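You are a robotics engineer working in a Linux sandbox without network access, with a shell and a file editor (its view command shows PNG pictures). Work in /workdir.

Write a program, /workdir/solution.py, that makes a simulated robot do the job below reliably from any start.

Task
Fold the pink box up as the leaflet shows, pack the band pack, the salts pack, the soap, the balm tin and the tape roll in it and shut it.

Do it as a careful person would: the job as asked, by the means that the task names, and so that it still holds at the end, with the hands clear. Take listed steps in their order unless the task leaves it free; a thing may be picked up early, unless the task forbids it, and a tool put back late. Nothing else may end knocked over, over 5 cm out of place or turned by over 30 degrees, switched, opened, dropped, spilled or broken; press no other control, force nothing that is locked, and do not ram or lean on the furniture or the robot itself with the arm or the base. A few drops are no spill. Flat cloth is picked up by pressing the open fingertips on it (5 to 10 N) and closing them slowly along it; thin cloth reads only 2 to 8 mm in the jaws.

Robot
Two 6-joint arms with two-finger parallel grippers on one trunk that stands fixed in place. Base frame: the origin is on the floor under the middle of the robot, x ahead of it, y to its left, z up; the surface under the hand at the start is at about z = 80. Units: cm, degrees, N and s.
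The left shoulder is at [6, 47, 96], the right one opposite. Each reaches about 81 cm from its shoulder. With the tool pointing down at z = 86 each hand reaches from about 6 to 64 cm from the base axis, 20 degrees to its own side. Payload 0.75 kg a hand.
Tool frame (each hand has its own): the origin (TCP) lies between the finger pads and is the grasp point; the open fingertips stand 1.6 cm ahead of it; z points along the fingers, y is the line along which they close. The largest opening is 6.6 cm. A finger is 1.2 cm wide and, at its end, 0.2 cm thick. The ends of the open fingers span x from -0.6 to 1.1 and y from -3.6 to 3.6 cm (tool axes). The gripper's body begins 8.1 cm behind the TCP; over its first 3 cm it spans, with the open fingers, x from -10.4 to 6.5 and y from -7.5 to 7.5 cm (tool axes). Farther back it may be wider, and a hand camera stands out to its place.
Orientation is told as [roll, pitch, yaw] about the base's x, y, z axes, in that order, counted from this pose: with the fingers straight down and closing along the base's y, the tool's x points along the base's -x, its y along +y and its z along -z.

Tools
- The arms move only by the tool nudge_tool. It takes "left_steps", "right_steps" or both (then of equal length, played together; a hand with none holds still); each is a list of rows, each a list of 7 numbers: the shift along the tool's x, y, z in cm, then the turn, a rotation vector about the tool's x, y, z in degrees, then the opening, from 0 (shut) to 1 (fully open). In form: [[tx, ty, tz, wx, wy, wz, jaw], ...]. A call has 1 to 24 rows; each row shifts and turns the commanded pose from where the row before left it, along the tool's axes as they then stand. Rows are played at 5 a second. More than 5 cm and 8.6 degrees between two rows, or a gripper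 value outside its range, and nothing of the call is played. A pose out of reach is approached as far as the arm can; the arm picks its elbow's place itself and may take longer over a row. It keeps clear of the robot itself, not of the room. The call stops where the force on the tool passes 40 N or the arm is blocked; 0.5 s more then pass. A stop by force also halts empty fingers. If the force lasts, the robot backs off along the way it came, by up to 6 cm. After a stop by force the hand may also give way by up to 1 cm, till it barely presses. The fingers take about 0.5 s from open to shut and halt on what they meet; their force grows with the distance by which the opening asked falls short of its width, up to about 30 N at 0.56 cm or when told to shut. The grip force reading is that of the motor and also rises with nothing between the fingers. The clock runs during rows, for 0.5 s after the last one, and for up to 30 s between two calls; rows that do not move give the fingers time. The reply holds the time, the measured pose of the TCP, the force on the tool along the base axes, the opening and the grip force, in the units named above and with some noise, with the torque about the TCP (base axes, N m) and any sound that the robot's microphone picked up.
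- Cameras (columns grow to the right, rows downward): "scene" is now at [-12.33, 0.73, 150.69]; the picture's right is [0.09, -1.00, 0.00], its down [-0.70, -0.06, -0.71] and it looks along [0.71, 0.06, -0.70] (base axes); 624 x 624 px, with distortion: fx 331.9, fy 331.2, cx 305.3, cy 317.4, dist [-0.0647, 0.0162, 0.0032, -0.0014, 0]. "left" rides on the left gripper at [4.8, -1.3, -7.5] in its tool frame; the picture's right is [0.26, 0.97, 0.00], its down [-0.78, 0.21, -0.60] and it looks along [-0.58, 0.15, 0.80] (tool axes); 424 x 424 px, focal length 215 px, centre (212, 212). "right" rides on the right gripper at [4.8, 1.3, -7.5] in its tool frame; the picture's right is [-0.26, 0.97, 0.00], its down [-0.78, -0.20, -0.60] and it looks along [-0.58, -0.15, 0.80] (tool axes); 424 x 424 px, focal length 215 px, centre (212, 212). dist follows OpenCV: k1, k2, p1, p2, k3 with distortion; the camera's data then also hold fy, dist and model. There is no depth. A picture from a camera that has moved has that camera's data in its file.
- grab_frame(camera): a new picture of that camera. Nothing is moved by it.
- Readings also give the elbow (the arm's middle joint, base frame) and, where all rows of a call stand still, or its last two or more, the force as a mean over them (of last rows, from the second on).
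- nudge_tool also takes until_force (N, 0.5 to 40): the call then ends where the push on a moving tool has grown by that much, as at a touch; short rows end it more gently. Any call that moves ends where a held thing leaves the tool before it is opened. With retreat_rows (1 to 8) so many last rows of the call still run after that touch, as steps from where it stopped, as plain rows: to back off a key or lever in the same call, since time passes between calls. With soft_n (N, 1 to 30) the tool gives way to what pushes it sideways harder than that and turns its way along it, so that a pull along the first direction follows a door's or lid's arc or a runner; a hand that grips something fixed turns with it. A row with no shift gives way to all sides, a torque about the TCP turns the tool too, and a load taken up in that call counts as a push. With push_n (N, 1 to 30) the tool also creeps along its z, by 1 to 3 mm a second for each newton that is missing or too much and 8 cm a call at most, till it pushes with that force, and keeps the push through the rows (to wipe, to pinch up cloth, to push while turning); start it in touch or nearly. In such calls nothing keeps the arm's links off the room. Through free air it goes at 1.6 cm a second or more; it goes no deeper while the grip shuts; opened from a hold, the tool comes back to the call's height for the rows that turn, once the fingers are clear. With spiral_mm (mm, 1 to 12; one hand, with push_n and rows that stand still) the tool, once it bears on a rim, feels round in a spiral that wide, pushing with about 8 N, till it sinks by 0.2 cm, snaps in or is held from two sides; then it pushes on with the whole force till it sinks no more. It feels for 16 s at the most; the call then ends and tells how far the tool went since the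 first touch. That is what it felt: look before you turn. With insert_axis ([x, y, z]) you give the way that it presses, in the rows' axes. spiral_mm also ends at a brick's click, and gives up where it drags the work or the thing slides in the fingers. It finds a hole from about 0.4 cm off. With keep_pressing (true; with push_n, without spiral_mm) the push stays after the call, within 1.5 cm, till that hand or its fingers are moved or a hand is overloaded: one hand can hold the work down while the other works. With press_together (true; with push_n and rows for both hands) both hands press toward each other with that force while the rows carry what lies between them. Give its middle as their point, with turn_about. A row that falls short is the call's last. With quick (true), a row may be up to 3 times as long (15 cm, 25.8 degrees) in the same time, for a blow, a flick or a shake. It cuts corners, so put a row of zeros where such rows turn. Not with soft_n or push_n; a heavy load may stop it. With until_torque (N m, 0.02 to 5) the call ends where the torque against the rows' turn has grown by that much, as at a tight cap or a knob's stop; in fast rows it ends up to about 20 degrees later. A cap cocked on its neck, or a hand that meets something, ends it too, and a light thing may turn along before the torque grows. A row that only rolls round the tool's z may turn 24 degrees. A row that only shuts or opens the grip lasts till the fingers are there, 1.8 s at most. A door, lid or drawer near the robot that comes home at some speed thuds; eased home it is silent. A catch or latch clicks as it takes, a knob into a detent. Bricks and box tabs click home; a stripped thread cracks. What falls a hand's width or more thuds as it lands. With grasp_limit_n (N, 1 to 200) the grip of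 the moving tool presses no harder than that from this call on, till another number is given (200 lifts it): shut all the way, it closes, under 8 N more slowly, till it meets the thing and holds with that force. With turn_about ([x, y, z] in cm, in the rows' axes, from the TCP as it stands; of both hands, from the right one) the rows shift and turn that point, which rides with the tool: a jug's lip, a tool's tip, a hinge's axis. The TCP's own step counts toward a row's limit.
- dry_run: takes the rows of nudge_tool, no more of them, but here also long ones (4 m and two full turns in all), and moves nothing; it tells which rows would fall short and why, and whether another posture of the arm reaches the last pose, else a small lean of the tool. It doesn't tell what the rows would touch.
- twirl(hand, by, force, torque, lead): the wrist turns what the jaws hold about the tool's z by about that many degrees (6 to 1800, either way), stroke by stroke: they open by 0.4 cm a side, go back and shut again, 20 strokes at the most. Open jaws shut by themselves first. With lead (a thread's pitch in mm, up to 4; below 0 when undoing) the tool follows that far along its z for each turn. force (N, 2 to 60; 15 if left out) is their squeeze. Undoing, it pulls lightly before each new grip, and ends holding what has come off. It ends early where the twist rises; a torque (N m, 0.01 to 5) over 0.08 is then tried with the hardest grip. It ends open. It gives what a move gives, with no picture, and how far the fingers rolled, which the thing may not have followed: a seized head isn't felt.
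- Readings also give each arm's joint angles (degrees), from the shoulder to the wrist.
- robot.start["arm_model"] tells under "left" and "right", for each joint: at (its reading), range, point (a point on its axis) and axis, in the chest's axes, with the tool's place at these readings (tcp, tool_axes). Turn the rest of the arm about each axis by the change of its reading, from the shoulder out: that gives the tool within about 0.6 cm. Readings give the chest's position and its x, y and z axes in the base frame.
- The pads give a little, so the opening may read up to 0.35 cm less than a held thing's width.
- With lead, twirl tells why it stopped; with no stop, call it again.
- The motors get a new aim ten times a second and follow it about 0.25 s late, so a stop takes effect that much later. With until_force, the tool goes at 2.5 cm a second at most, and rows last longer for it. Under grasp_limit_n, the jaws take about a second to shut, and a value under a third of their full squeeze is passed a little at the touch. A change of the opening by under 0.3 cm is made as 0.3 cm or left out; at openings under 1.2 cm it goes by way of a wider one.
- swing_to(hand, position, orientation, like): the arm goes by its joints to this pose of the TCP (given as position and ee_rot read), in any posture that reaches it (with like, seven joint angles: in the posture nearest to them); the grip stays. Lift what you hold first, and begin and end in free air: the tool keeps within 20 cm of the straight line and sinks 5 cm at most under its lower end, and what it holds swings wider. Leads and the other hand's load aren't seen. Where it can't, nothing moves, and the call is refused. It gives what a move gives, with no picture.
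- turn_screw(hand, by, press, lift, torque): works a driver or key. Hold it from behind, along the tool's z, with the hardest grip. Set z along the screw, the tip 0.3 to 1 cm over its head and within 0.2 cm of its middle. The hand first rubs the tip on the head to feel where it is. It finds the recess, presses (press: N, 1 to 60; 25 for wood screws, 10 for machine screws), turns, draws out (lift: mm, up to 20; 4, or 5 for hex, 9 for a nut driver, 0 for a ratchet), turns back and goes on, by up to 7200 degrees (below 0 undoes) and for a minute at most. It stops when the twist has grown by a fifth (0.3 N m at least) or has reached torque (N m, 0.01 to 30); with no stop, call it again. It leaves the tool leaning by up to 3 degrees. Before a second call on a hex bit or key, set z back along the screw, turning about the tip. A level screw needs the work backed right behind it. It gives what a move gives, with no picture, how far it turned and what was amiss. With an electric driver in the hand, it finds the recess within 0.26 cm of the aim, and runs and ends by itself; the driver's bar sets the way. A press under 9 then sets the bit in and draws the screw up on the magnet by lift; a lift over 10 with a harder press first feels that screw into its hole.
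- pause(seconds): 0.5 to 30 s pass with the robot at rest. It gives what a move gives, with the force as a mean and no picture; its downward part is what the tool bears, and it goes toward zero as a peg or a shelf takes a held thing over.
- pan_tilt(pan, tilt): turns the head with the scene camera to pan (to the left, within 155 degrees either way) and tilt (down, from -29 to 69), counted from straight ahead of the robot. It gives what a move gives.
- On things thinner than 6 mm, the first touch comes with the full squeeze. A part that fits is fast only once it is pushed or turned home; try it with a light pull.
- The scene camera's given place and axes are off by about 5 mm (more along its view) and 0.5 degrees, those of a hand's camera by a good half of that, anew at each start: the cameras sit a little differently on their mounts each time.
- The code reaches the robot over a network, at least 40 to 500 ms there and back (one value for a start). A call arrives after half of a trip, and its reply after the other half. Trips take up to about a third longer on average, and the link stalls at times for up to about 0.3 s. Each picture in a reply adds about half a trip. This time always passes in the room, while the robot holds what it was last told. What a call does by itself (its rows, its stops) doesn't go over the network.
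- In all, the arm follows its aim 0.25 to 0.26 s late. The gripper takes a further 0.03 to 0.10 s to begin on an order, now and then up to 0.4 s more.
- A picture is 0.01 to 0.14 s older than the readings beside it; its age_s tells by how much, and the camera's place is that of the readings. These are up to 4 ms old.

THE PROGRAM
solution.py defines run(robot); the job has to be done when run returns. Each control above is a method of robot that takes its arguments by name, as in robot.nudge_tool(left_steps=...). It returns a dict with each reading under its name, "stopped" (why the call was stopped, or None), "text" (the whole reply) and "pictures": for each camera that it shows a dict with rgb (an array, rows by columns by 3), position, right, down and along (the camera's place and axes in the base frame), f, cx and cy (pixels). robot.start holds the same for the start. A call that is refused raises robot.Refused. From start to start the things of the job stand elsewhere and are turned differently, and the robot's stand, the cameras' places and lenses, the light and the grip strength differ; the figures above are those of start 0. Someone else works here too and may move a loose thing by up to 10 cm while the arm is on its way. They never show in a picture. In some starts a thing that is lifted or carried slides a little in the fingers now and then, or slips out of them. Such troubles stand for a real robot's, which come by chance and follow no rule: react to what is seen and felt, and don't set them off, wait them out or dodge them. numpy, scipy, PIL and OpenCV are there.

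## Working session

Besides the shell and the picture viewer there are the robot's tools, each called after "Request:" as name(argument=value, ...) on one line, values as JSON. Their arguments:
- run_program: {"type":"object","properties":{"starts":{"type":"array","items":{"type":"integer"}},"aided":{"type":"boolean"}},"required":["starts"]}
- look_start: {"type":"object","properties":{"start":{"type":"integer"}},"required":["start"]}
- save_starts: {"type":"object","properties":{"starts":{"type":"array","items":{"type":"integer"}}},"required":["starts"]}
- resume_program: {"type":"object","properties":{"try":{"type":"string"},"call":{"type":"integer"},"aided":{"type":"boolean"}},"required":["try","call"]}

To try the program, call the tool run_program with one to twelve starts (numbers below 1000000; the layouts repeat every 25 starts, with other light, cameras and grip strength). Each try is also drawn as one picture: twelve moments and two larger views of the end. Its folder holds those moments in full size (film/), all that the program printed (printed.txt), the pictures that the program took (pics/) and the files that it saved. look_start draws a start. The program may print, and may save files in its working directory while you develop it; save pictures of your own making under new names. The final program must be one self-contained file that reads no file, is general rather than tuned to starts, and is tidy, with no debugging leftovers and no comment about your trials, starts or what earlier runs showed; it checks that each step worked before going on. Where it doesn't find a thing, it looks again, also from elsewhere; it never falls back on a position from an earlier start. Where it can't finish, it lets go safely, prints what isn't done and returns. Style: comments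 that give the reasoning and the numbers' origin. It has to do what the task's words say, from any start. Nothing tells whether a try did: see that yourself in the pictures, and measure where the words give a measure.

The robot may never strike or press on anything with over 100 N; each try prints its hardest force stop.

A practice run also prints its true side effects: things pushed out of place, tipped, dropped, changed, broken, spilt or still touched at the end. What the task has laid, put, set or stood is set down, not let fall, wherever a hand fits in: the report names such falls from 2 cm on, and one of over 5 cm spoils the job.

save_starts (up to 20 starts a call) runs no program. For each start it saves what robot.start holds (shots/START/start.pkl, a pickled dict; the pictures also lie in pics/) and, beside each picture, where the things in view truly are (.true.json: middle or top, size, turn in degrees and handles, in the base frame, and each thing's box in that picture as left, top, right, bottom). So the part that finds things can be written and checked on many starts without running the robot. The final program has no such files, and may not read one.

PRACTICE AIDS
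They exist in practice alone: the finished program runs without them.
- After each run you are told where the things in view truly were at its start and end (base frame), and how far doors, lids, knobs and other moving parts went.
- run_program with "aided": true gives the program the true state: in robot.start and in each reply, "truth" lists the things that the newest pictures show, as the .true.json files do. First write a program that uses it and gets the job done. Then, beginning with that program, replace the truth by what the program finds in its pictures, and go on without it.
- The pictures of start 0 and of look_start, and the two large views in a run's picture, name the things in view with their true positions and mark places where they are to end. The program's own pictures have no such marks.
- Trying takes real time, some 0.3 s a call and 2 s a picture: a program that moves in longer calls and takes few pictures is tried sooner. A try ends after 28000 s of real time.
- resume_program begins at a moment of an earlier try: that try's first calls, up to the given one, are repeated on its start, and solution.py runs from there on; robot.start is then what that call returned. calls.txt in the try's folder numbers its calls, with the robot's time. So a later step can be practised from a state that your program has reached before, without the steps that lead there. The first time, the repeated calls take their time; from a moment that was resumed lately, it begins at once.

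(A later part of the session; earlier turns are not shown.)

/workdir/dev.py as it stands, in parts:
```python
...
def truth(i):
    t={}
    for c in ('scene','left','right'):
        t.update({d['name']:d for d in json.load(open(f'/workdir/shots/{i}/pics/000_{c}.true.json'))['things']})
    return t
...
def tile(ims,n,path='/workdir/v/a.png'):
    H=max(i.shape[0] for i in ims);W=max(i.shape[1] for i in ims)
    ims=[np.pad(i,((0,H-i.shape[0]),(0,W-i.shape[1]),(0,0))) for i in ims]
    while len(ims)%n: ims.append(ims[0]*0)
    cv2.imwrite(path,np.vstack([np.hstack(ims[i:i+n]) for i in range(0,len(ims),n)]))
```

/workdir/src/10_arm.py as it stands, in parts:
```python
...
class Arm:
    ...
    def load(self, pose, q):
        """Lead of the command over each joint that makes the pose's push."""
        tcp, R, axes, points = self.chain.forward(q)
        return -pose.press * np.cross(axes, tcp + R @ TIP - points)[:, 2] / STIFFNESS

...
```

```bash
cd /workdir && cat src/40_moves.py src/50_job.py
```

```text
# ---------------------------------------------------------------- ways to fold a crease

def sin(degrees):
    return math.sin(math.radians(degrees))


def cos(degrees):
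    return math.cos(math.radians(degrees))


def heading(degrees):
    return vec(cos(degrees), sin(degrees))


def ramp(a, b, rows):
    """From one pose to another in so many rows."""
    return [a.toward(b, (i + 1) / rows) for i in range(rows)]


class Section:
    """Hand poses in an upright plane: u runs from the origin along out, v up from the bench.

    The fingers close in that plane. side (+1 or -1) says on which side of it the hand's
    camera is, and lean tips the hand out of it, about the line between the fingertips.
    """

    def __init__(self, origin, out, side=1, lean=0.0):
        self.origin, self.out = vec(*origin[:2], TABLE), unit(out * vec(1, 1, 0))
        self.axis = np.cross(self.out, Z)
        x = side * self.axis
        self.R = turn(self.out, lean) @ np.array([x, np.cross(-Z, x), -Z]).T

    def pose(self, u, v, tilt, gap, press=0.0, squeeze=0.0):
        """The inner fingertip is at (u, v); a positive tilt lifts the outer one."""
        T = turn(self.axis, tilt)
        tip = self.origin + u * self.out + v * Z + gap / 2 * (T @ self.out)
        return Pose(tip, T @ self.R, gap, press, squeeze)

    def bearing(self, inset, tilt, gap, press, squeeze=0.0):
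        """The inner fingertip bears on the card at inset from the crease."""
        return self.pose(-inset, tip_height(tilt), tilt, gap, press, squeeze)


def tip_height(tilt):
    """Of a fingertip's inner corner on the card: tips are 0.2 cm thick, and touch 0.1 cm early."""
    return CARD + 0.1 + 0.2 * sin(max(tilt, 0))


def stroke_path(length, inset, start, end, tilt):
    """Fold angle, tilt and opening of the hand, step by step, from start to end.

    The inner fingertip holds the card down and the outer finger has the panel's edge.
    While the panel is within 45 degrees of the closing line, the pad's friction (about
    0.85) locks the edge on the finger, and only tilting the hand carries it up. After
    that the edge slides, and closing the jaws does the rest. Past 55 degrees of tilt
    the gripper's body would near the bench, so a flat panel takes several strokes.
    """
    def edge(angle):
        return vec(inset, CARD / 2 - tip_height(tilt)) + length * heading(angle)

    depth = edge(start) @ heading(tilt + 90)        # of the edge, up the finger
    steps, sliding = [], False
    for angle in np.append(np.arange(start, end - 3, 7.0), end):
        e = edge(angle)
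        if not sliding:
            tilt = math.degrees(math.atan2(e[1], e[0]) - math.asin(depth / np.linalg.norm(e)))
            sliding = angle - tilt > 45
            if tilt > 55:
                break
        else:
            tilt = max(tilt, min(tilt + 5, 45.0))
        if angle - tilt <= 90:
            gap = e @ heading(tilt) + CARD / 2 * sin(angle - tilt)
        elif e @ heading(tilt) > 0.1:
            # The fingertip has taken over from the finger's face and pushes on the panel.
            gap = (e @ heading(angle - 90) + CARD / 2) / sin(angle - tilt)
        else:
            break                                   # the edge has met the inner finger
        steps.append((angle, tilt, gap, sliding))
    return steps


def spring_back(angle):
    """Where a crease comes to rest after being bent so far; it keeps more if held."""
    return max(0.0, 0.55 * (angle - 13))


def front_profile(wall, inner, reach):
    """Points of the front wall's outer face in its section: (u, v) of the wall's top, of
    the inner wall's top, and of the inner wall at reach from its top.

    wall and inner are the directions of the two walls; the strip between them halves the turn.
    """
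    top = vec(0, CARD / 2) + WALL * heading(wall)
    strip = (wall + inner) / 2
    knee = top + (TOP_Y - INNER_Y) * heading(strip)
    return [point + CARD / 2 * heading(normal - 90) for point, normal in (
        (top, wall), (knee, strip), (knee + reach * heading(inner), inner))]
# ---------------------------------------------------------------- the job

PRESS = 12.0        # N on the fingertip that holds the card down; its friction must bear PINCH
PINCH = 9.0         # N between the fingers while they carry a panel by its edge
CLEAR = TABLE + 9   # fingertips this high pass over every wall but the upright lid


class Job:
    def __init__(self, robot):
        self.robot = robot
        self.left, self.right = Arm(robot, "left"), Arm(robot, "right")
        self.box = None

    # ------------------------------------------------------------ folding

    def across(self, name, side=1, lean=0.0, beyond=0.0):
        """The section through the middle of a crease, or of a line so far beyond it."""
        panel = PANELS[name]
        R, t = self.box.frames()[panel.parent]
        middle = panel.pivot + beyond * panel.out
        if name.startswith("wing"):
            middle[1] = 22.2        # the wing's edge is straight only from 18.3 to 26.1
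        return Section(R @ middle + t, R @ panel.out, side, lean)

    def grasp_for(self, name, tilts):
        """Side and lean with which the arm gets through the tilts at its ease."""
        def merit(grasp):
            section = self.across(name, *grasp)
            ease = self.left.ease([section.bearing(1.5, t, 6.0, 0) for t in tilts])
            return min(ease, 8) - abs(grasp[1]) / 5 + ease / 100
        return max(((side, lean) for side in (1, -1) for lean in (0, 14, -14, 24, -24)), key=merit)

    def stroke(self, section, length, start, end, inset, hold, tilt):
        """One pinch of a panel between its edge and the card inside its crease.

        Returns by how many degrees a flat panel wants another tilt at the next try.
        """
        arm = self.left
        flat = start < 9
        # A flat panel's edge is held by the last millimetre or two of the fingertip, and
        # a hard pinch would squeeze it out.
        rows, pinch, press = (1, 12.0, self.press) if flat else (1, PINCH + 2, PRESS + 2)
        inset = min(inset, OPEN - 0.55 - length * cos(start) - CARD / 2 * sin(start))
        steps = stroke_path(length, inset, start, end, tilt)
        # The outer finger comes down well outside the panel, and then moves in.
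        wide = min(1.2, max(0.0, inset - 0.6)) if start > 35 else 1.2
        arm.move(section.pose(wide - inset, 6.5, tilt, OPEN), section.pose(wide - inset, 1.6, tilt, OPEN),
                 section.pose(-inset, 1.1, tilt, OPEN))
        if start < 20:
            arm.settle(0.12, 2)
        arm.move(*ramp(arm.goal, section.bearing(inset, tilt, OPEN, press), 3))
        spare, amiss = 0.0, 0.0
        if not steps[0][3]:
            # The jaws close till the outer finger has the edge, and tell where it lies.
            before = arm.pose()
            stopped = not arm.move(arm.goal.but(squeeze=OPEN), rest=4, grasp_limit_n=pinch)
            now = arm.pose()
            slid = (now.tip - before.tip) @ section.out + (before.gap - now.gap) / 2
            spare = now.gap - steps[0][2]
            if start < 4 and spare < -1.0:
                amiss = -0.5        # the outer fingertip went over the card
            if stopped or start < 4 and slid > 0.8:
                amiss = 0.4         # it stuck on the bench, and the inner one slid
            self.trace("pinch tilt %.1f slid %.2f spare %.2f amiss %.1f" % (tilt, slid, spare, amiss))
            section.origin += section.out * ((now.tip - section.origin) @ section.out - now.gap / 2 + inset)
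            arm.goal = section.bearing(inset, tilt, now.gap, press, OPEN)
        if not amiss:
            # While the edge is locked on the finger the jaws keep their force; once it
            # slides, they have to close in step with the arm.
            path = [section.bearing(inset, t, gap + (0 if sliding else spare),
                                    min(press, PRESS + 2) if angle > 45 else press,
                                    0.1 if sliding else 0.7 if angle - t > 28 else OPEN)
                    for angle, t, gap, sliding in steps]
            slow = [pose for i, (a, b) in enumerate(zip(path, path[1:]))
                    for pose in ramp(a, b, 2 if i == 0 else rows if i < 5 else 1)]
            done = arm.move(*ramp(arm.goal, path[0], 2), *slow, speed=6.5, grasp_limit_n=pinch)
            if done and hold:
                arm.wait(hold)
            if flat and not done:
                self.press -= 2
            self.trace("stroke %.0f>%.0f press %d pinch %.1f" % (start, steps[-1][0], press, pinch))
            # The panel is eased back to rest while the blank is still held, or it would jump.
            back = [section.bearing(inset, t, min(OPEN, gap + 0.4), 4) for angle, t, gap, _ in steps
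                    if angle > spring_back(steps[-1][0]) - 7]
            if done:
                arm.move(*back[::-1], speed=8)
        # Jaws that open while tilted would drive the lower finger into the bench: lift first.
        lifted = arm.goal.but(0.8 * Z, gap=arm.width, press=0.0, squeeze=0.0)
        arm.move(*ramp(arm.goal.but(gap=arm.width, squeeze=0.0), lifted, 2),
                 lifted.but(1.5 * Z, gap=min(OPEN, arm.width + 1.5)), section.pose(-inset, 7.5, 0, OPEN))
        return amiss

    def fold(self, name, least, end, hold=3.0):
        """Fold a panel till it stays at least so far up, bending it to end for that.

        The card keeps about 0.55 of a fold, and 0.6 of one that is held for some seconds.
        """
        arm = self.left
        crease, hinges, beyond, lead, inset = name, [name], 0.0, 0.0, None
        length = PANELS[name].length
        if name == "inner":         # the two creases of the wall's top act as one between them
            crease, hinges, beyond, length, inset = "top", ["top", "inner"], 0.33, 5.1, 4.0
        elif name == "front":       # the bent top of the wall serves as its edge
            length, lead, inset = 5.1, 0.0, 2.0
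        grasp = self.grasp_for(crease, range(-3, 58, 10))
        if name == "flap":          # from close by, too few edges show to aim by
            arm.travel(self.across(crease, *grasp, beyond).pose(-8, 15, 0, OPEN), CLEAR)
        else:
            arm.travel(self.across(crease, *grasp, beyond).pose(-2, 7.5, 0, OPEN), CLEAR)
        # On a flat panel the outer fingertip has to hover below the card's face: of the
        # 2.6 degrees that the card's thickness makes across the jaws, it takes four fifths.
        dip, self.press = -2.0, 18.0
        for _ in range(16):
            self.look(arm, hinges)
            angle = max(0.0, sum(self.box.angle[h] for h in hinges))
            if angle >= least:
                return
            dip += self.stroke(self.across(crease, *grasp, beyond), length, angle + lead, end + lead,
                               inset or length + 0.2, hold if angle > 22 else 0,
                               min(1.0, dip + angle / 4))
            if name == "flap":
                arm.move(self.across(crease, *grasp, beyond).pose(-8, 15, 0, OPEN))
        raise Trouble("the %s panel would not fold" % name)

    def fold_ear(self, name, least):
        """One fingertip pins the floor in the corner and the other swings the ear round it."""
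        arm = self.left
        sx, sy = (1 if name[-1] == "+" else -1), (1 if name.startswith("back") else -1)

        def path():
            along, inward = self.box.R @ vec(0, -sy, 0), self.box.R @ vec(-sx, 0, 0)
            # The pinning finger also backs the side wall: were that to lean in, the ear
            # would dig into the floor. The finger widens by 2.3 cm toward the camera,
            # which faces the robot, so at the far wall it stands closer and leans.
            side = 1 if np.cross(-along, Z) @ (self.box.R @ X) < 0 else -1
            a, b, lean = (3.4, 1.2, 7.0 * sy) if sx > 0 else (3.4, 1.7, 0.0)
            swing = ((55, 6.5), (32, 6.5), (10, 6.5), (-10, 6.1), (-28, 5.3), (-44, 4.2),
                     (-56, 3.0), (-62, 1.7), (-64, 0.4))
            if self.box.angle[name] > 62:
                # To go farther, the ear has to pass the pin, and ends at the finger's back.
                a, b, lean = 3.6, 5.8, 0.0
                swing = ((16, 6.5), (24, 5.1), (38, 3.9), (56, 3.1), (74, 2.8), (84, 2.7))
            pin = self.box.at(sx * HALF_X, sy * EAR_Y) + a * along + b * inward
            return [Section(pin, -cos(t) * along - sin(t) * inward, side, lean).bearing(0, 3, gap, 9)
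                    for t, gap in swing]

        for attempt in range(5):
            arm.travel(path()[0].but(7 * Z, press=0), TABLE + 7)
            self.look(arm, [name, "side" + name[-1]])
            if self.box.angle[name] >= least:
                return
            poses = path()
            arm.move(poses[0].but(6 * Z, press=0), poses[0].but(0.8 * Z, press=0))
            done = arm.move(*ramp(arm.goal, poses[0], 2), *poses[1:], speed=6, rest=10, grasp_limit_n=9)
            self.trace("ear")
            if done:
                arm.move(*[p.but(press=4) for p in poses[-2:-5:-1]])
            arm.move(arm.goal.but(0.6 * Z, press=0), arm.goal.but(7 * Z, press=0))
            arm.grip(OPEN)
        raise Trouble("the %s would not fold" % name)

    def roll_front(self):
        """Raise the front wall and roll its inner wall over the ears till the tabs click.

        The wall springs back, so the right hand holds it up, with the inner wall half
        over, till the left hand has come from pinning the floor and squeezes it home.
        """
        left, right = self.left, self.right

        def section(x, side):
            return Section(self.box.at(x, FRONT_Y), self.box.R @ -Y, side)

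        def vee(side, wall, gap, up=3.8, off=0.0, press=0.0):
            """The lower fingertip is on the wall's outer face, so far up it."""
            lower = vec(0, CARD / 2) + up * heading(wall) + (CARD / 2 + off) * heading(wall - 90)
            return section(-8.5, side).pose(*(lower - gap * heading(tilt)), tilt, gap, press)

        tilt = -42.0
        side = max((1, -1), key=lambda s: right.ease([vee(s, 45, OPEN), vee(s, 90, 2)]))
        print(side, [right.ease([vee(s, 45, OPEN), vee(s, 90, 2)]) for s in (1, -1)])
        pin = Pose(self.box.at(4, 4, CARD), self.box.R @ DOWN, 3.0, PRESS + 3)
        left.travel(pin.but(8 * Z, press=0), CLEAR)
        self.look(left, ["front"])
        pin.tip = self.box.at(4, 4, CARD)
        left.move(pin.but(0.8 * Z, press=0))
        left.move(*ramp(left.goal, pin, 3))
        wall = self.box.angle["front"]
        right.travel(vee(side, wall, OPEN, 9.5, 2.6), TABLE + 8)
        self.look(right, ["front"], first=True)
        gap = 2.8
        right.move(vee(side, wall, gap, 6.5, 0.7))
        right.settle(0.2, 3)
        self.trace("ready", right)
        right.move(vee(side, wall, gap, 3.7, 0.5), speed=4)
        self.trace("vee", right)
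        right.move(*[vee(side, a, gap, 3.7, -0.3 * (a > 85)) for a in np.linspace(wall, 90, 6)], speed=4, rest=2)
        self.trace("wall up", right)
        self.snap("right")
        for up in (3.0, 2.3):
            right.move(vee(side, 90, gap, up, -0.3, 3), speed=2, rest=2)
            self.trace("half over", right)
        self.snap("right"); self.save("half")

        def cage(inner, slack=0.0):
            *corners, touch = front_profile(90, inner, 3.8)
            return section(8.5, self.left_side).pose(touch[0] - slack, touch[1], 0, CARD / 2 - touch[0] + 2 * slack)

        self.left_side = 1 if section(0, 1).R[:, 0] @ X < 0 else -1
        left.move(*ramp(left.goal, pin.but(0.8 * Z, press=0), 2), pin.but(8.5 * Z, press=0))
        self.trace("unpinned")
        wide = cage(215, 1.1)
        left.move(wide.but(6 * Z))
        left.settle(0.15)
        self.snap("left")
        left.move(wide, speed=6, grasp_limit_n=12)
        self.trace("straddled")
        left.move(*[cage(a) for a in (225, 240)], speed=2)
        self.trace("240")
        right.move(vee(side, 90, 4.0, 2.3, 0.5))
        right.move(right.goal.but(-8 * right.goal.R[:, 2]))
        left.move(*[cage(a) for a in (255, 270)], speed=2)
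        self.trace("270")
        left.move(left.goal.but(squeeze=OPEN), rest=5, grasp_limit_n=200)
        self.trace("squeezed")
        left.move(left.goal.but(gap=3, squeeze=0))
        left.move(left.goal.but(7 * Z))
        left.grip(OPEN)
        right.travel(Pose([30, -35, 105], DOWN, OPEN), 100)
        self.look(left, ["front", "top", "inner"])

    def drag(self, x, y, yaw):
        """Slide the blank, with both fingertips pressed on its floor."""
        arm = self.left
        arm.travel(Pose(self.box.at(0, 0, 7), self.box.R @ DOWN, OPEN), TABLE + 7)
        self.look(arm, [])
        start = Pose(self.box.at(0, 0, CARD), self.box.R @ DOWN, OPEN, 8)
        arm.move(start.but(0.8 * Z, press=0))
        arm.move(*ramp(arm.goal, start, 2), start.but(tip=vec(x, y, TABLE + CARD), R=turn(Z, yaw) @ DOWN), speed=5)
        self.trace("dragged")
        arm.move(arm.goal.but(7 * Z, press=0))
        self.box = Box(x, y, yaw)



    def place(self, x, y, yaw):
        """Move the box by its near side wall."""
        arm = self.left
        goal = Box(x, y, yaw)

        def holding(box, side):
            return Section(box.at(-HALF_X, 0), box.R @ -X, side).pose(0, 2.8, 0, 0)

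        side = max((1, -1), key=lambda s: arm.ease([holding(b, s) for b in (self.box, goal)]))
        arm.travel(holding(self.box, side).but(5 * Z, gap=OPEN), CLEAR)
        self.look(arm, ["side-"])
        start, end = holding(self.box, side), holding(goal, side)
        lean = self.box.R @ -X * 3.8 * cos(self.box.angle["side-"])
        arm.move(start.but(lean + 3.5 * Z, gap=5), start.but(lean, gap=5))
        arm.move(start, speed=4, rest=4, grasp_limit_n=14)
        # Lifted a little, the box rubs on the bench with its own weight only.
        arm.move(start.but(0.6 * Z), end.but(0.6 * Z), end, speed=6)
        arm.settle(0.2, 2)
        lean = goal.R @ -X * 3.8 * cos(self.box.angle["side-"])
        arm.move(end.but(lean, gap=5), speed=4)
        arm.move(end.but(lean + 5 * Z, gap=5), end.but(5 * Z, gap=OPEN))
        self.box.p, self.box.R = goal.p, goal.R
        self.look(arm, ["side-"])

    def straighten(self, name):
        """Push a side wall upright, with the floor pinned: its crease's friction keeps it there."""
        arm = self.left
        side = self.grasp_for(name, [3])[0]
        arm.travel(self.across(name, side).pose(-2.8, 8, 0, OPEN), CLEAR)
        self.look(arm, [name])
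        section = self.across(name, side)
        arm.move(section.pose(-2.8, 1.1, 4, OPEN))
        arm.move(*ramp(arm.goal, section.bearing(2.8, 4, OPEN, 9), 2), section.bearing(2.8, 4, 2.6, 9), speed=3,
                 rest=5, grasp_limit_n=6)
        self.trace("straight")
        arm.move(section.bearing(2.8, 4, 5.0, 4), section.pose(-2.8, 1.1, 4, OPEN), section.pose(-2.8, 8, 0, OPEN))
        self.look(arm, [name])
```

```bash
cd /workdir && cat src/dbg.py src/dev_job.py src/x7.py src/x10.py dev.py
```

```text
import pickle, time
np.set_printoptions(precision=2, suppress=True, linewidth=220)
def draw(view, box, k=1.5, text=''):
    im = cv2.resize(view.rgb[..., ::-1].copy(), None, fx=k, fy=k, interpolation=cv2.INTER_CUBIC)
    if box is not None:
        e = Edges(view, box)
        if len(e.uv):
            v, known = e.response(np.array([-1., 0, 1]))
            for uv, c, val, kn in zip(e.uv, e.crease, v.max(1), known[:, 1]):
                col = (128, 128, 128) if not kn else (0, 0, 255) if val < .3 else (255, 100, 0) if c else (0, 200, 0)
                cv2.circle(im, tuple(int(round(x * 8)) for x in (uv + .5) * k - .5), 12, col, -1, cv2.LINE_AA, 3)
    for i, t in enumerate(text.split('\n')):
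        cv2.putText(im, t, (3, 14 + 15 * i), 0, .45, (0, 0, 0), 3); cv2.putText(im, t, (3, 14 + 15 * i), 0, .45, (0, 255, 255), 1)
    return im
TRUE = {'left side': 'side-', 'right side': 'side+', 'left front ear': 'front ear-', 'right front ear': 'front ear+', 'left back ear': 'back ear-', 'right back ear': 'back ear+',
        'front wall': 'front', 'wall top': 'top', 'inner wall': 'inner', 'back wall': 'back', 'lid': 'lid', 'lid flap': 'flap', 'left lid wing': 'wing-', 'right lid wing': 'wing+'}
def true_angles(reply):
    return {TRUE[d['name'][9:]]: d['now'] for d in reply.get('truth', []) if d['name'][9:] in TRUE and d['name'].startswith('pink box')}
def true_box(reply):
    for d in reply.get('truth', []):
        if d['name'] == 'pink box': return d['centre'], d['yaw'], d['tilt']
def brief(a, least=1.5): return ' '.join('%s=%.0f' % (k.replace(' ear', 'E'), v) for k, v in a.items() if abs(v) >= least)
class Counted:
    def __init__(s, robot, n=0): s._r = robot; s.n = n; s.start = robot.start; s.Refused = robot.Refused; s.last = robot.start
    def __getattr__(s, k):
        f = getattr(s._r, k)
        def g(**kw):
            r = f(**kw); s.n += 1; s.last = r
            if r.get('stopped'): print('   STOP', s.n, r['stopped'][:110])
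            for l in r['text'].split('\n'):
                if re.search('click|thud|sound|heard|crack|microphone', l) and not l.startswith('truth'): print('   SOUND', s.n, l[:150])
            if 'out of reach' in r['text']: print('   REACH', s.n)
            return r
        return g
KEEP = ('command', 'q_command', 'learnt', 'twist', 'offset', 'mount', 'q')
class Dev(Job):
    def __init__(s, robot):
        super().__init__(Counted(robot)); s.ims = []; s.log = []; s.verbose = False
        for a in (s.left, s.right):
            def mv(*p, _a=a, _m=a.move, **k):
                r = _m(*p, **k)
                if s.verbose: s.trace('mv%d P%.0f lead%s' % (s.robot.n, _a.goal.press, np.degrees(_a.q_command - _a.q).round(1)), _a)
                return r
            a.move = mv
    def save(s, label):
        st = dict(n=s.robot.n, box=(s.box.p, s.box.R, s.box.angle), arms=[({k: getattr(a, k) for k in KEEP}, vars(a.goal), a.reply['text'] and {k: v for k, v in a.reply.items() if k != 'pictures'}) for a in (s.left, s.right)])
        pickle.dump(st, open('state_%s.pkl' % label, 'wb')); print('== saved', label, 'call', s.robot.n, 't', s.left.reply['time_s'])
    def load(s, run, label):
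        st = pickle.load(open('/workdir/runs/%s/state_%s.pkl' % (run, label), 'rb'))
        s.robot.n = st['n']; s.box = Box(0, 0, 0); s.box.p, s.box.R, s.box.angle = st['box']
        for a, (d, g, reply) in zip((s.left, s.right), st['arms']):
            a.take(reply); vars(a).update(d); a.goal = Pose(**g)
    def begin(s):
        st = s.robot.start
        for a in (s.left, s.right): a.mount = find_mount(View(st['pictures'][a.name], a))
        v = View(st['pictures']['scene']); b, _ = find_blank(v)
        v.spread = np.r_[np.radians([.1] * 3), [.1] * 3]
        s.box = fit([v], b, slide=2, spin=4, reach=(5, 3, 2, 2))
        s.look(s.left, [], first=True, pic=st['pictures']['left'])
        s.right.travel(Pose([30, -35, 105], DOWN, OPEN), 100)
    def look(s, arm, hinges, first=False, pic=None):
        tr = {}; tb = None; before = dict(s.box.angle); guess = s.box.p.copy(), s.box.R.copy()
        if pic is None:
            r = s.robot.grab_frame(camera=arm.name); pic = r['pictures'][arm.name]
            tr = true_angles(r); tb = true_box(r); s.box.angle.update(tr)
            guess = s.box.p.copy(), s.box.R.copy()
            if tb: s.box.p, s.box.R = vec(*tb[0][:2], TABLE), turn(Z, tb[1])
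        v = View(pic, arm); v.spread = np.r_[np.radians([4 if first else 1.5] * 3), [.3] * 3]
        s.log.append(dict(pic=pic, reply={k: x for k, x in arm.reply.items() if k != 'pictures'}, arm=arm.name, cal=(arm.twist, arm.offset, arm.mount), p=guess[0], R=guess[1], before=before, true=dict(s.box.angle), tb=tb, hinges=hinges))
        s.box = fit([v], s.box, None, slide=1.5 if first and not tb else .2, spin=3 if first and not tb else .6, reach=(30, 20, 12, 7, 4, 2.5, 2.5))
        if s.box.quality > .5:
            arm.twist = rot(v.correction()[0]) @ arm.twist; arm.offset = v.pivot - arm.read_p; arm.goal = arm.pose().but(gap=arm.goal.gap)
        print('look', s.robot.n, 'q%.2f' % s.box.quality, s.box.count, 'tw', np.degrees(rotvec(arm.twist)).round(1), 'box', s.box.p[:2].round(1), '%.1f' % s.box.yaw, tb and (tb[0][:2], tb[1]), ' '.join('%s=%.0f' % (h, s.box.angle[h]) for h in hinges))
        s.ims.append(draw(v, s.box, 1.0, str(s.robot.n)))
    def snap(s, cam='scene'):
        r = s.robot.grab_frame(camera=cam); pic = r['pictures'][cam]; im = pic['rgb'][..., ::-1].copy()
        if cam == 'scene':
            u = np.clip(View(pic).project(s.box.at(0, 4, 3)).astype(int), 106, 624 - 106)
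            im = cv2.resize(im[u[1] - 106:u[1] + 106, u[0] - 106:u[0] + 106], None, fx=2, fy=2, interpolation=cv2.INTER_CUBIC)
        s.ims.append(im); print('snap', true_box(r), brief(true_angles(r)))
    def trace(s, text, arm=None):
        arm = arm or s.left; r = arm.reply; p, g = arm.pose(), arm.goal
        print('  ', text, 'err', (s.box.R.T @ (p.tip - g.tip)).round(1), 'w%.1f/%.1f' % (arm.width, g.gap), 'gf', r[arm.name + '_finger_force'], 'F', np.round(r[arm.name + '_force']).astype(int), (true_box(r) or [[0]])[0][:2], brief({k: v for k, v in true_angles(r).items() if abs(v - s.box.angle[k]) > 2}, 0))
    def end(s, n=4):
        ims = s.ims[-12:]
        while len(ims) % n: ims.append(ims[0] * 0)
        if ims: cv2.imwrite('sheet.png', np.vstack([np.hstack(ims[i:i + n]) for i in range(0, len(ims), n)]))
        pickle.dump(s.log, open('log.pkl', 'wb'))
        print(' ' * 2500)
def run(robot):
    J = Dev(robot)
    try: script(J)
    except Exception:
        import traceback; print(traceback.format_exc()[-900:])
    finally: J.end()
def script(J):
    J.begin()
    cx, cy0 = J.box.p[:2]
    near, cy = np.clip(cx, 39.5, 44.5), max(cy0 + 1.5, 22)
    if J.left.ease([J.across('side-', *J.grasp_for('side-', range(-3, 58, 10))).bearing(1.5, t, 6, 0) for t in range(-3, 58, 10)]) < 0:
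        J.drag(near, cy, J.box.yaw)
    J.fold('side-', 88, 150, 10); J.save('side-')
    J.place(39.5, cy, 0)
    J.fold('side+', 88, 150, 10); J.save('sides')
    for e in ('front ear+', 'back ear+'): J.fold_ear(e)
    J.place(near, cy, 0)
    for e in ('front ear-', 'back ear-'): J.fold_ear(e)
    J.snap(); J.save('ears')
    J.place(39.5, cy, 0)
    J.fold('inner', 70, 160); J.snap(); J.save('inner')
    J.fold('front', 38, 88); J.snap(); J.save('front')
    J.straighten('side+')
    J.place(39.5, max(22, cy0 - 9.5), 0); J.snap(); J.save('placed')
    J.roll_front(); J.snap(); J.save('roll')
def script(J):
    J.load('042_start16', 'ears2')
    L, R = J.left, J.right
    def ang(t):
        a = true_angles(J.robot.last); print(t, true_box(J.robot.last), {k: a.get(k) for k in ('back', 'lid', 'flap', 'wing-', 'wing+', 'back ear-')})
    tilt = -42
    def notch(up, off, press=0.0, gap=2.0):
        lower = vec(CARD / 2 + off, CARD / 2 + up)
        return Section(J.box.at(-7.5, FRONT_Y), J.box.R @ -Y, -1).pose(*(lower - gap * heading(tilt)), tilt, gap, press)
    L.move(L.goal.but(6 * Z + 10 * Y))
    R.travel(notch(8, 2.6, gap=OPEN), TABLE + 8)
    J.look(R, [])
    R.move(notch(6.5, 0.3)); R.settle(0.2, 3)
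    R.move(notch(4.5, 0.1, gap=2.2), notch(3.0, 0.0, 12, gap=2.2), speed=3); J.trace('notch', R); J.save('notch')
    def point(b, l, r, h):
        return vec(0, CARD / 2) + WALL * heading(b) + r * heading(b + l) + h * heading(b + l + 90)
    def holding(b, side, gap=0.0, l=0):
        u, v = point(b, l, 5.5, 1.8)
        s = Section(J.box.at(LID_X, BACK_Y + u), J.box.R @ X, side, 0)
        p = s.pose(-gap / 2, v, 0, gap)
        return p.but(R=turn(J.box.R @ X, min(b + l - 25, 55)) @ p.R)
    ls = 1
    L.travel(holding(0, ls, OPEN).but(8 * Z), TABLE + 12)
    J.look(L, ['wing+'])
    L.move(holding(0, ls, 4).but(4 * Z), holding(0, ls, 4)); L.move(holding(0, ls, 0), rest=3, grasp_limit_n=200)
    for b in (15, 30, 45, 60, 75, 85):
        L.move(holding(b, ls), speed=6); ang('lift %d' % b)
    J.snap(); L.wait(8)
    L.move(*[holding(b, ls) for b in (75, 60, 45)], speed=6); ang('back'); L.move(holding(45, ls, 4))
    L.move(L.goal.but(-8 * L.goal.R[:, 2])); ang('free'); J.snap(); J.save('raised')
# offline helpers
import glob,pickle,json,sys
for f in sorted(glob.glob('/workdir/src/[0-5]*.py')): exec(compile(open(f).read(),f,'exec'))
exec(open('/workdir/src/dbg.py').read())
def truth(i):
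    t={}
    for c in ('scene','left','right'):
        t.update({d['name']:d for d in json.load(open(f'/workdir/shots/{i}/pics/000_{c}.true.json'))['things']})
    return t
class Fake:
    def __init__(s,start): s.start=start
def tile(ims,n,path='/workdir/v/a.png'):
    H=max(i.shape[0] for i in ims);W=max(i.shape[1] for i in ims)
    ims=[np.pad(i,((0,H-i.shape[0]),(0,W-i.shape[1]),(0,0))) for i in ims]
    while len(ims)%n: ims.append(ims[0]*0)
    cv2.imwrite(path,np.vstack([np.hstack(ims[i:i+n]) for i in range(0,len(ims),n)]))
```

```bash
cd /workdir && cat > t2.py <<'E'
exec(open('dev.py').read())
t=truth(16)
for k,d in t.items():
    if not k.startswith('pink box '): print(k,{a:b for a,b in d.items() if a not in('name','box')})
ims=[]
for i in (16,3,9,21):
    st=pickle.load(open(f'shots/{i}/start.pkl','rb'))
    ims.append(st['pictures']['scene']['rgb'][...,::-1]); 
    r=st['pictures']['right']['rgb'][...,::-1]; ims.append(cv2.resize(r,(624,624)))
tile(ims,4)
E
python3 t2.py | cut -c1-330
```

```text
pink box {'centre': [49.6, 24.3, 80.1], 'size': [22.3, 16.3, 0.3], 'yaw': -3.0, 'tilt': 0, 'foot_top_z': [80.0, 80.3]}
band pack {'centre': [48.5, -4.4, 81.5], 'size': [7.0, 4.0, 2.2], 'yaw': -87.0, 'tilt': 0, 'foot_top_z': [80.4, 82.6]}
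salts pack {'centre': [41.1, -4.2, 81.6], 'size': [5.6, 4.0, 2.4], 'yaw': -94.0, 'tilt': 0, 'foot_top_z': [80.4, 82.8]}
soap {'centre': [33.8, -4.3, 81.3], 'size': [6.2, 3.6, 1.9], 'yaw': -88.0, 'tilt': 0, 'foot_top_z': [80.4, 82.3]}
balm tin {'centre': [45.0, -14.2, 81.3], 'size': [4.4, 4.4, 1.9], 'yaw': -90.0, 'tilt': 0, 'foot_top_z': [80.4, 82.3]}
tape roll {'centre': [36.5, -14.2, 81.6], 'size': [4.7, 4.5, 2.5], 'yaw': -90.0, 'tilt': 0, 'foot_top_z': [80.4, 82.9]}
dark goods tray {'centre': [41.0, -9.0, 80.5], 'size': [20.0, 23.0, 1.0], 'yaw': -90.0, 'tilt': 0, 'foot_top_z': [80.0, 81.0]}
add key {'centre': [58.1, -10.5, 85.9], 'moves': 'slides', 'axis': [0.0, 0.0, -1.0], 'now': -0.0, 'shut_open': [0.0, 0.2]}
start key {'centre': [58.1, -14.5, 85.9], 'moves': 'slides', 'axis': [0.0, 0.0, -1.0], 'now': -0.0, 'shut_open': [0.0, 0.2]}
clear key {'centre': [58.1, -18.5, 85.9], 'moves': 'slides', 'axis': [0.0, 0.0, -1.0], 'now': -0.0, 'shut_open': [0.0, 0.2]}
hold timer {'centre': [57.5, -14.5, 82.9], 'size': [13.0, 7.0, 5.8], 'yaw': -90.0, 'tilt': 0, 'foot_top_z': [80.0, 85.8]}
strap ring {'centre': [54.7, -24.5, 80.2], 'size': [3.7, 5.3, 0.6], 'yaw': 0.0, 'tilt': 0, 'foot_top_z': [79.9, 80.5]}
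```

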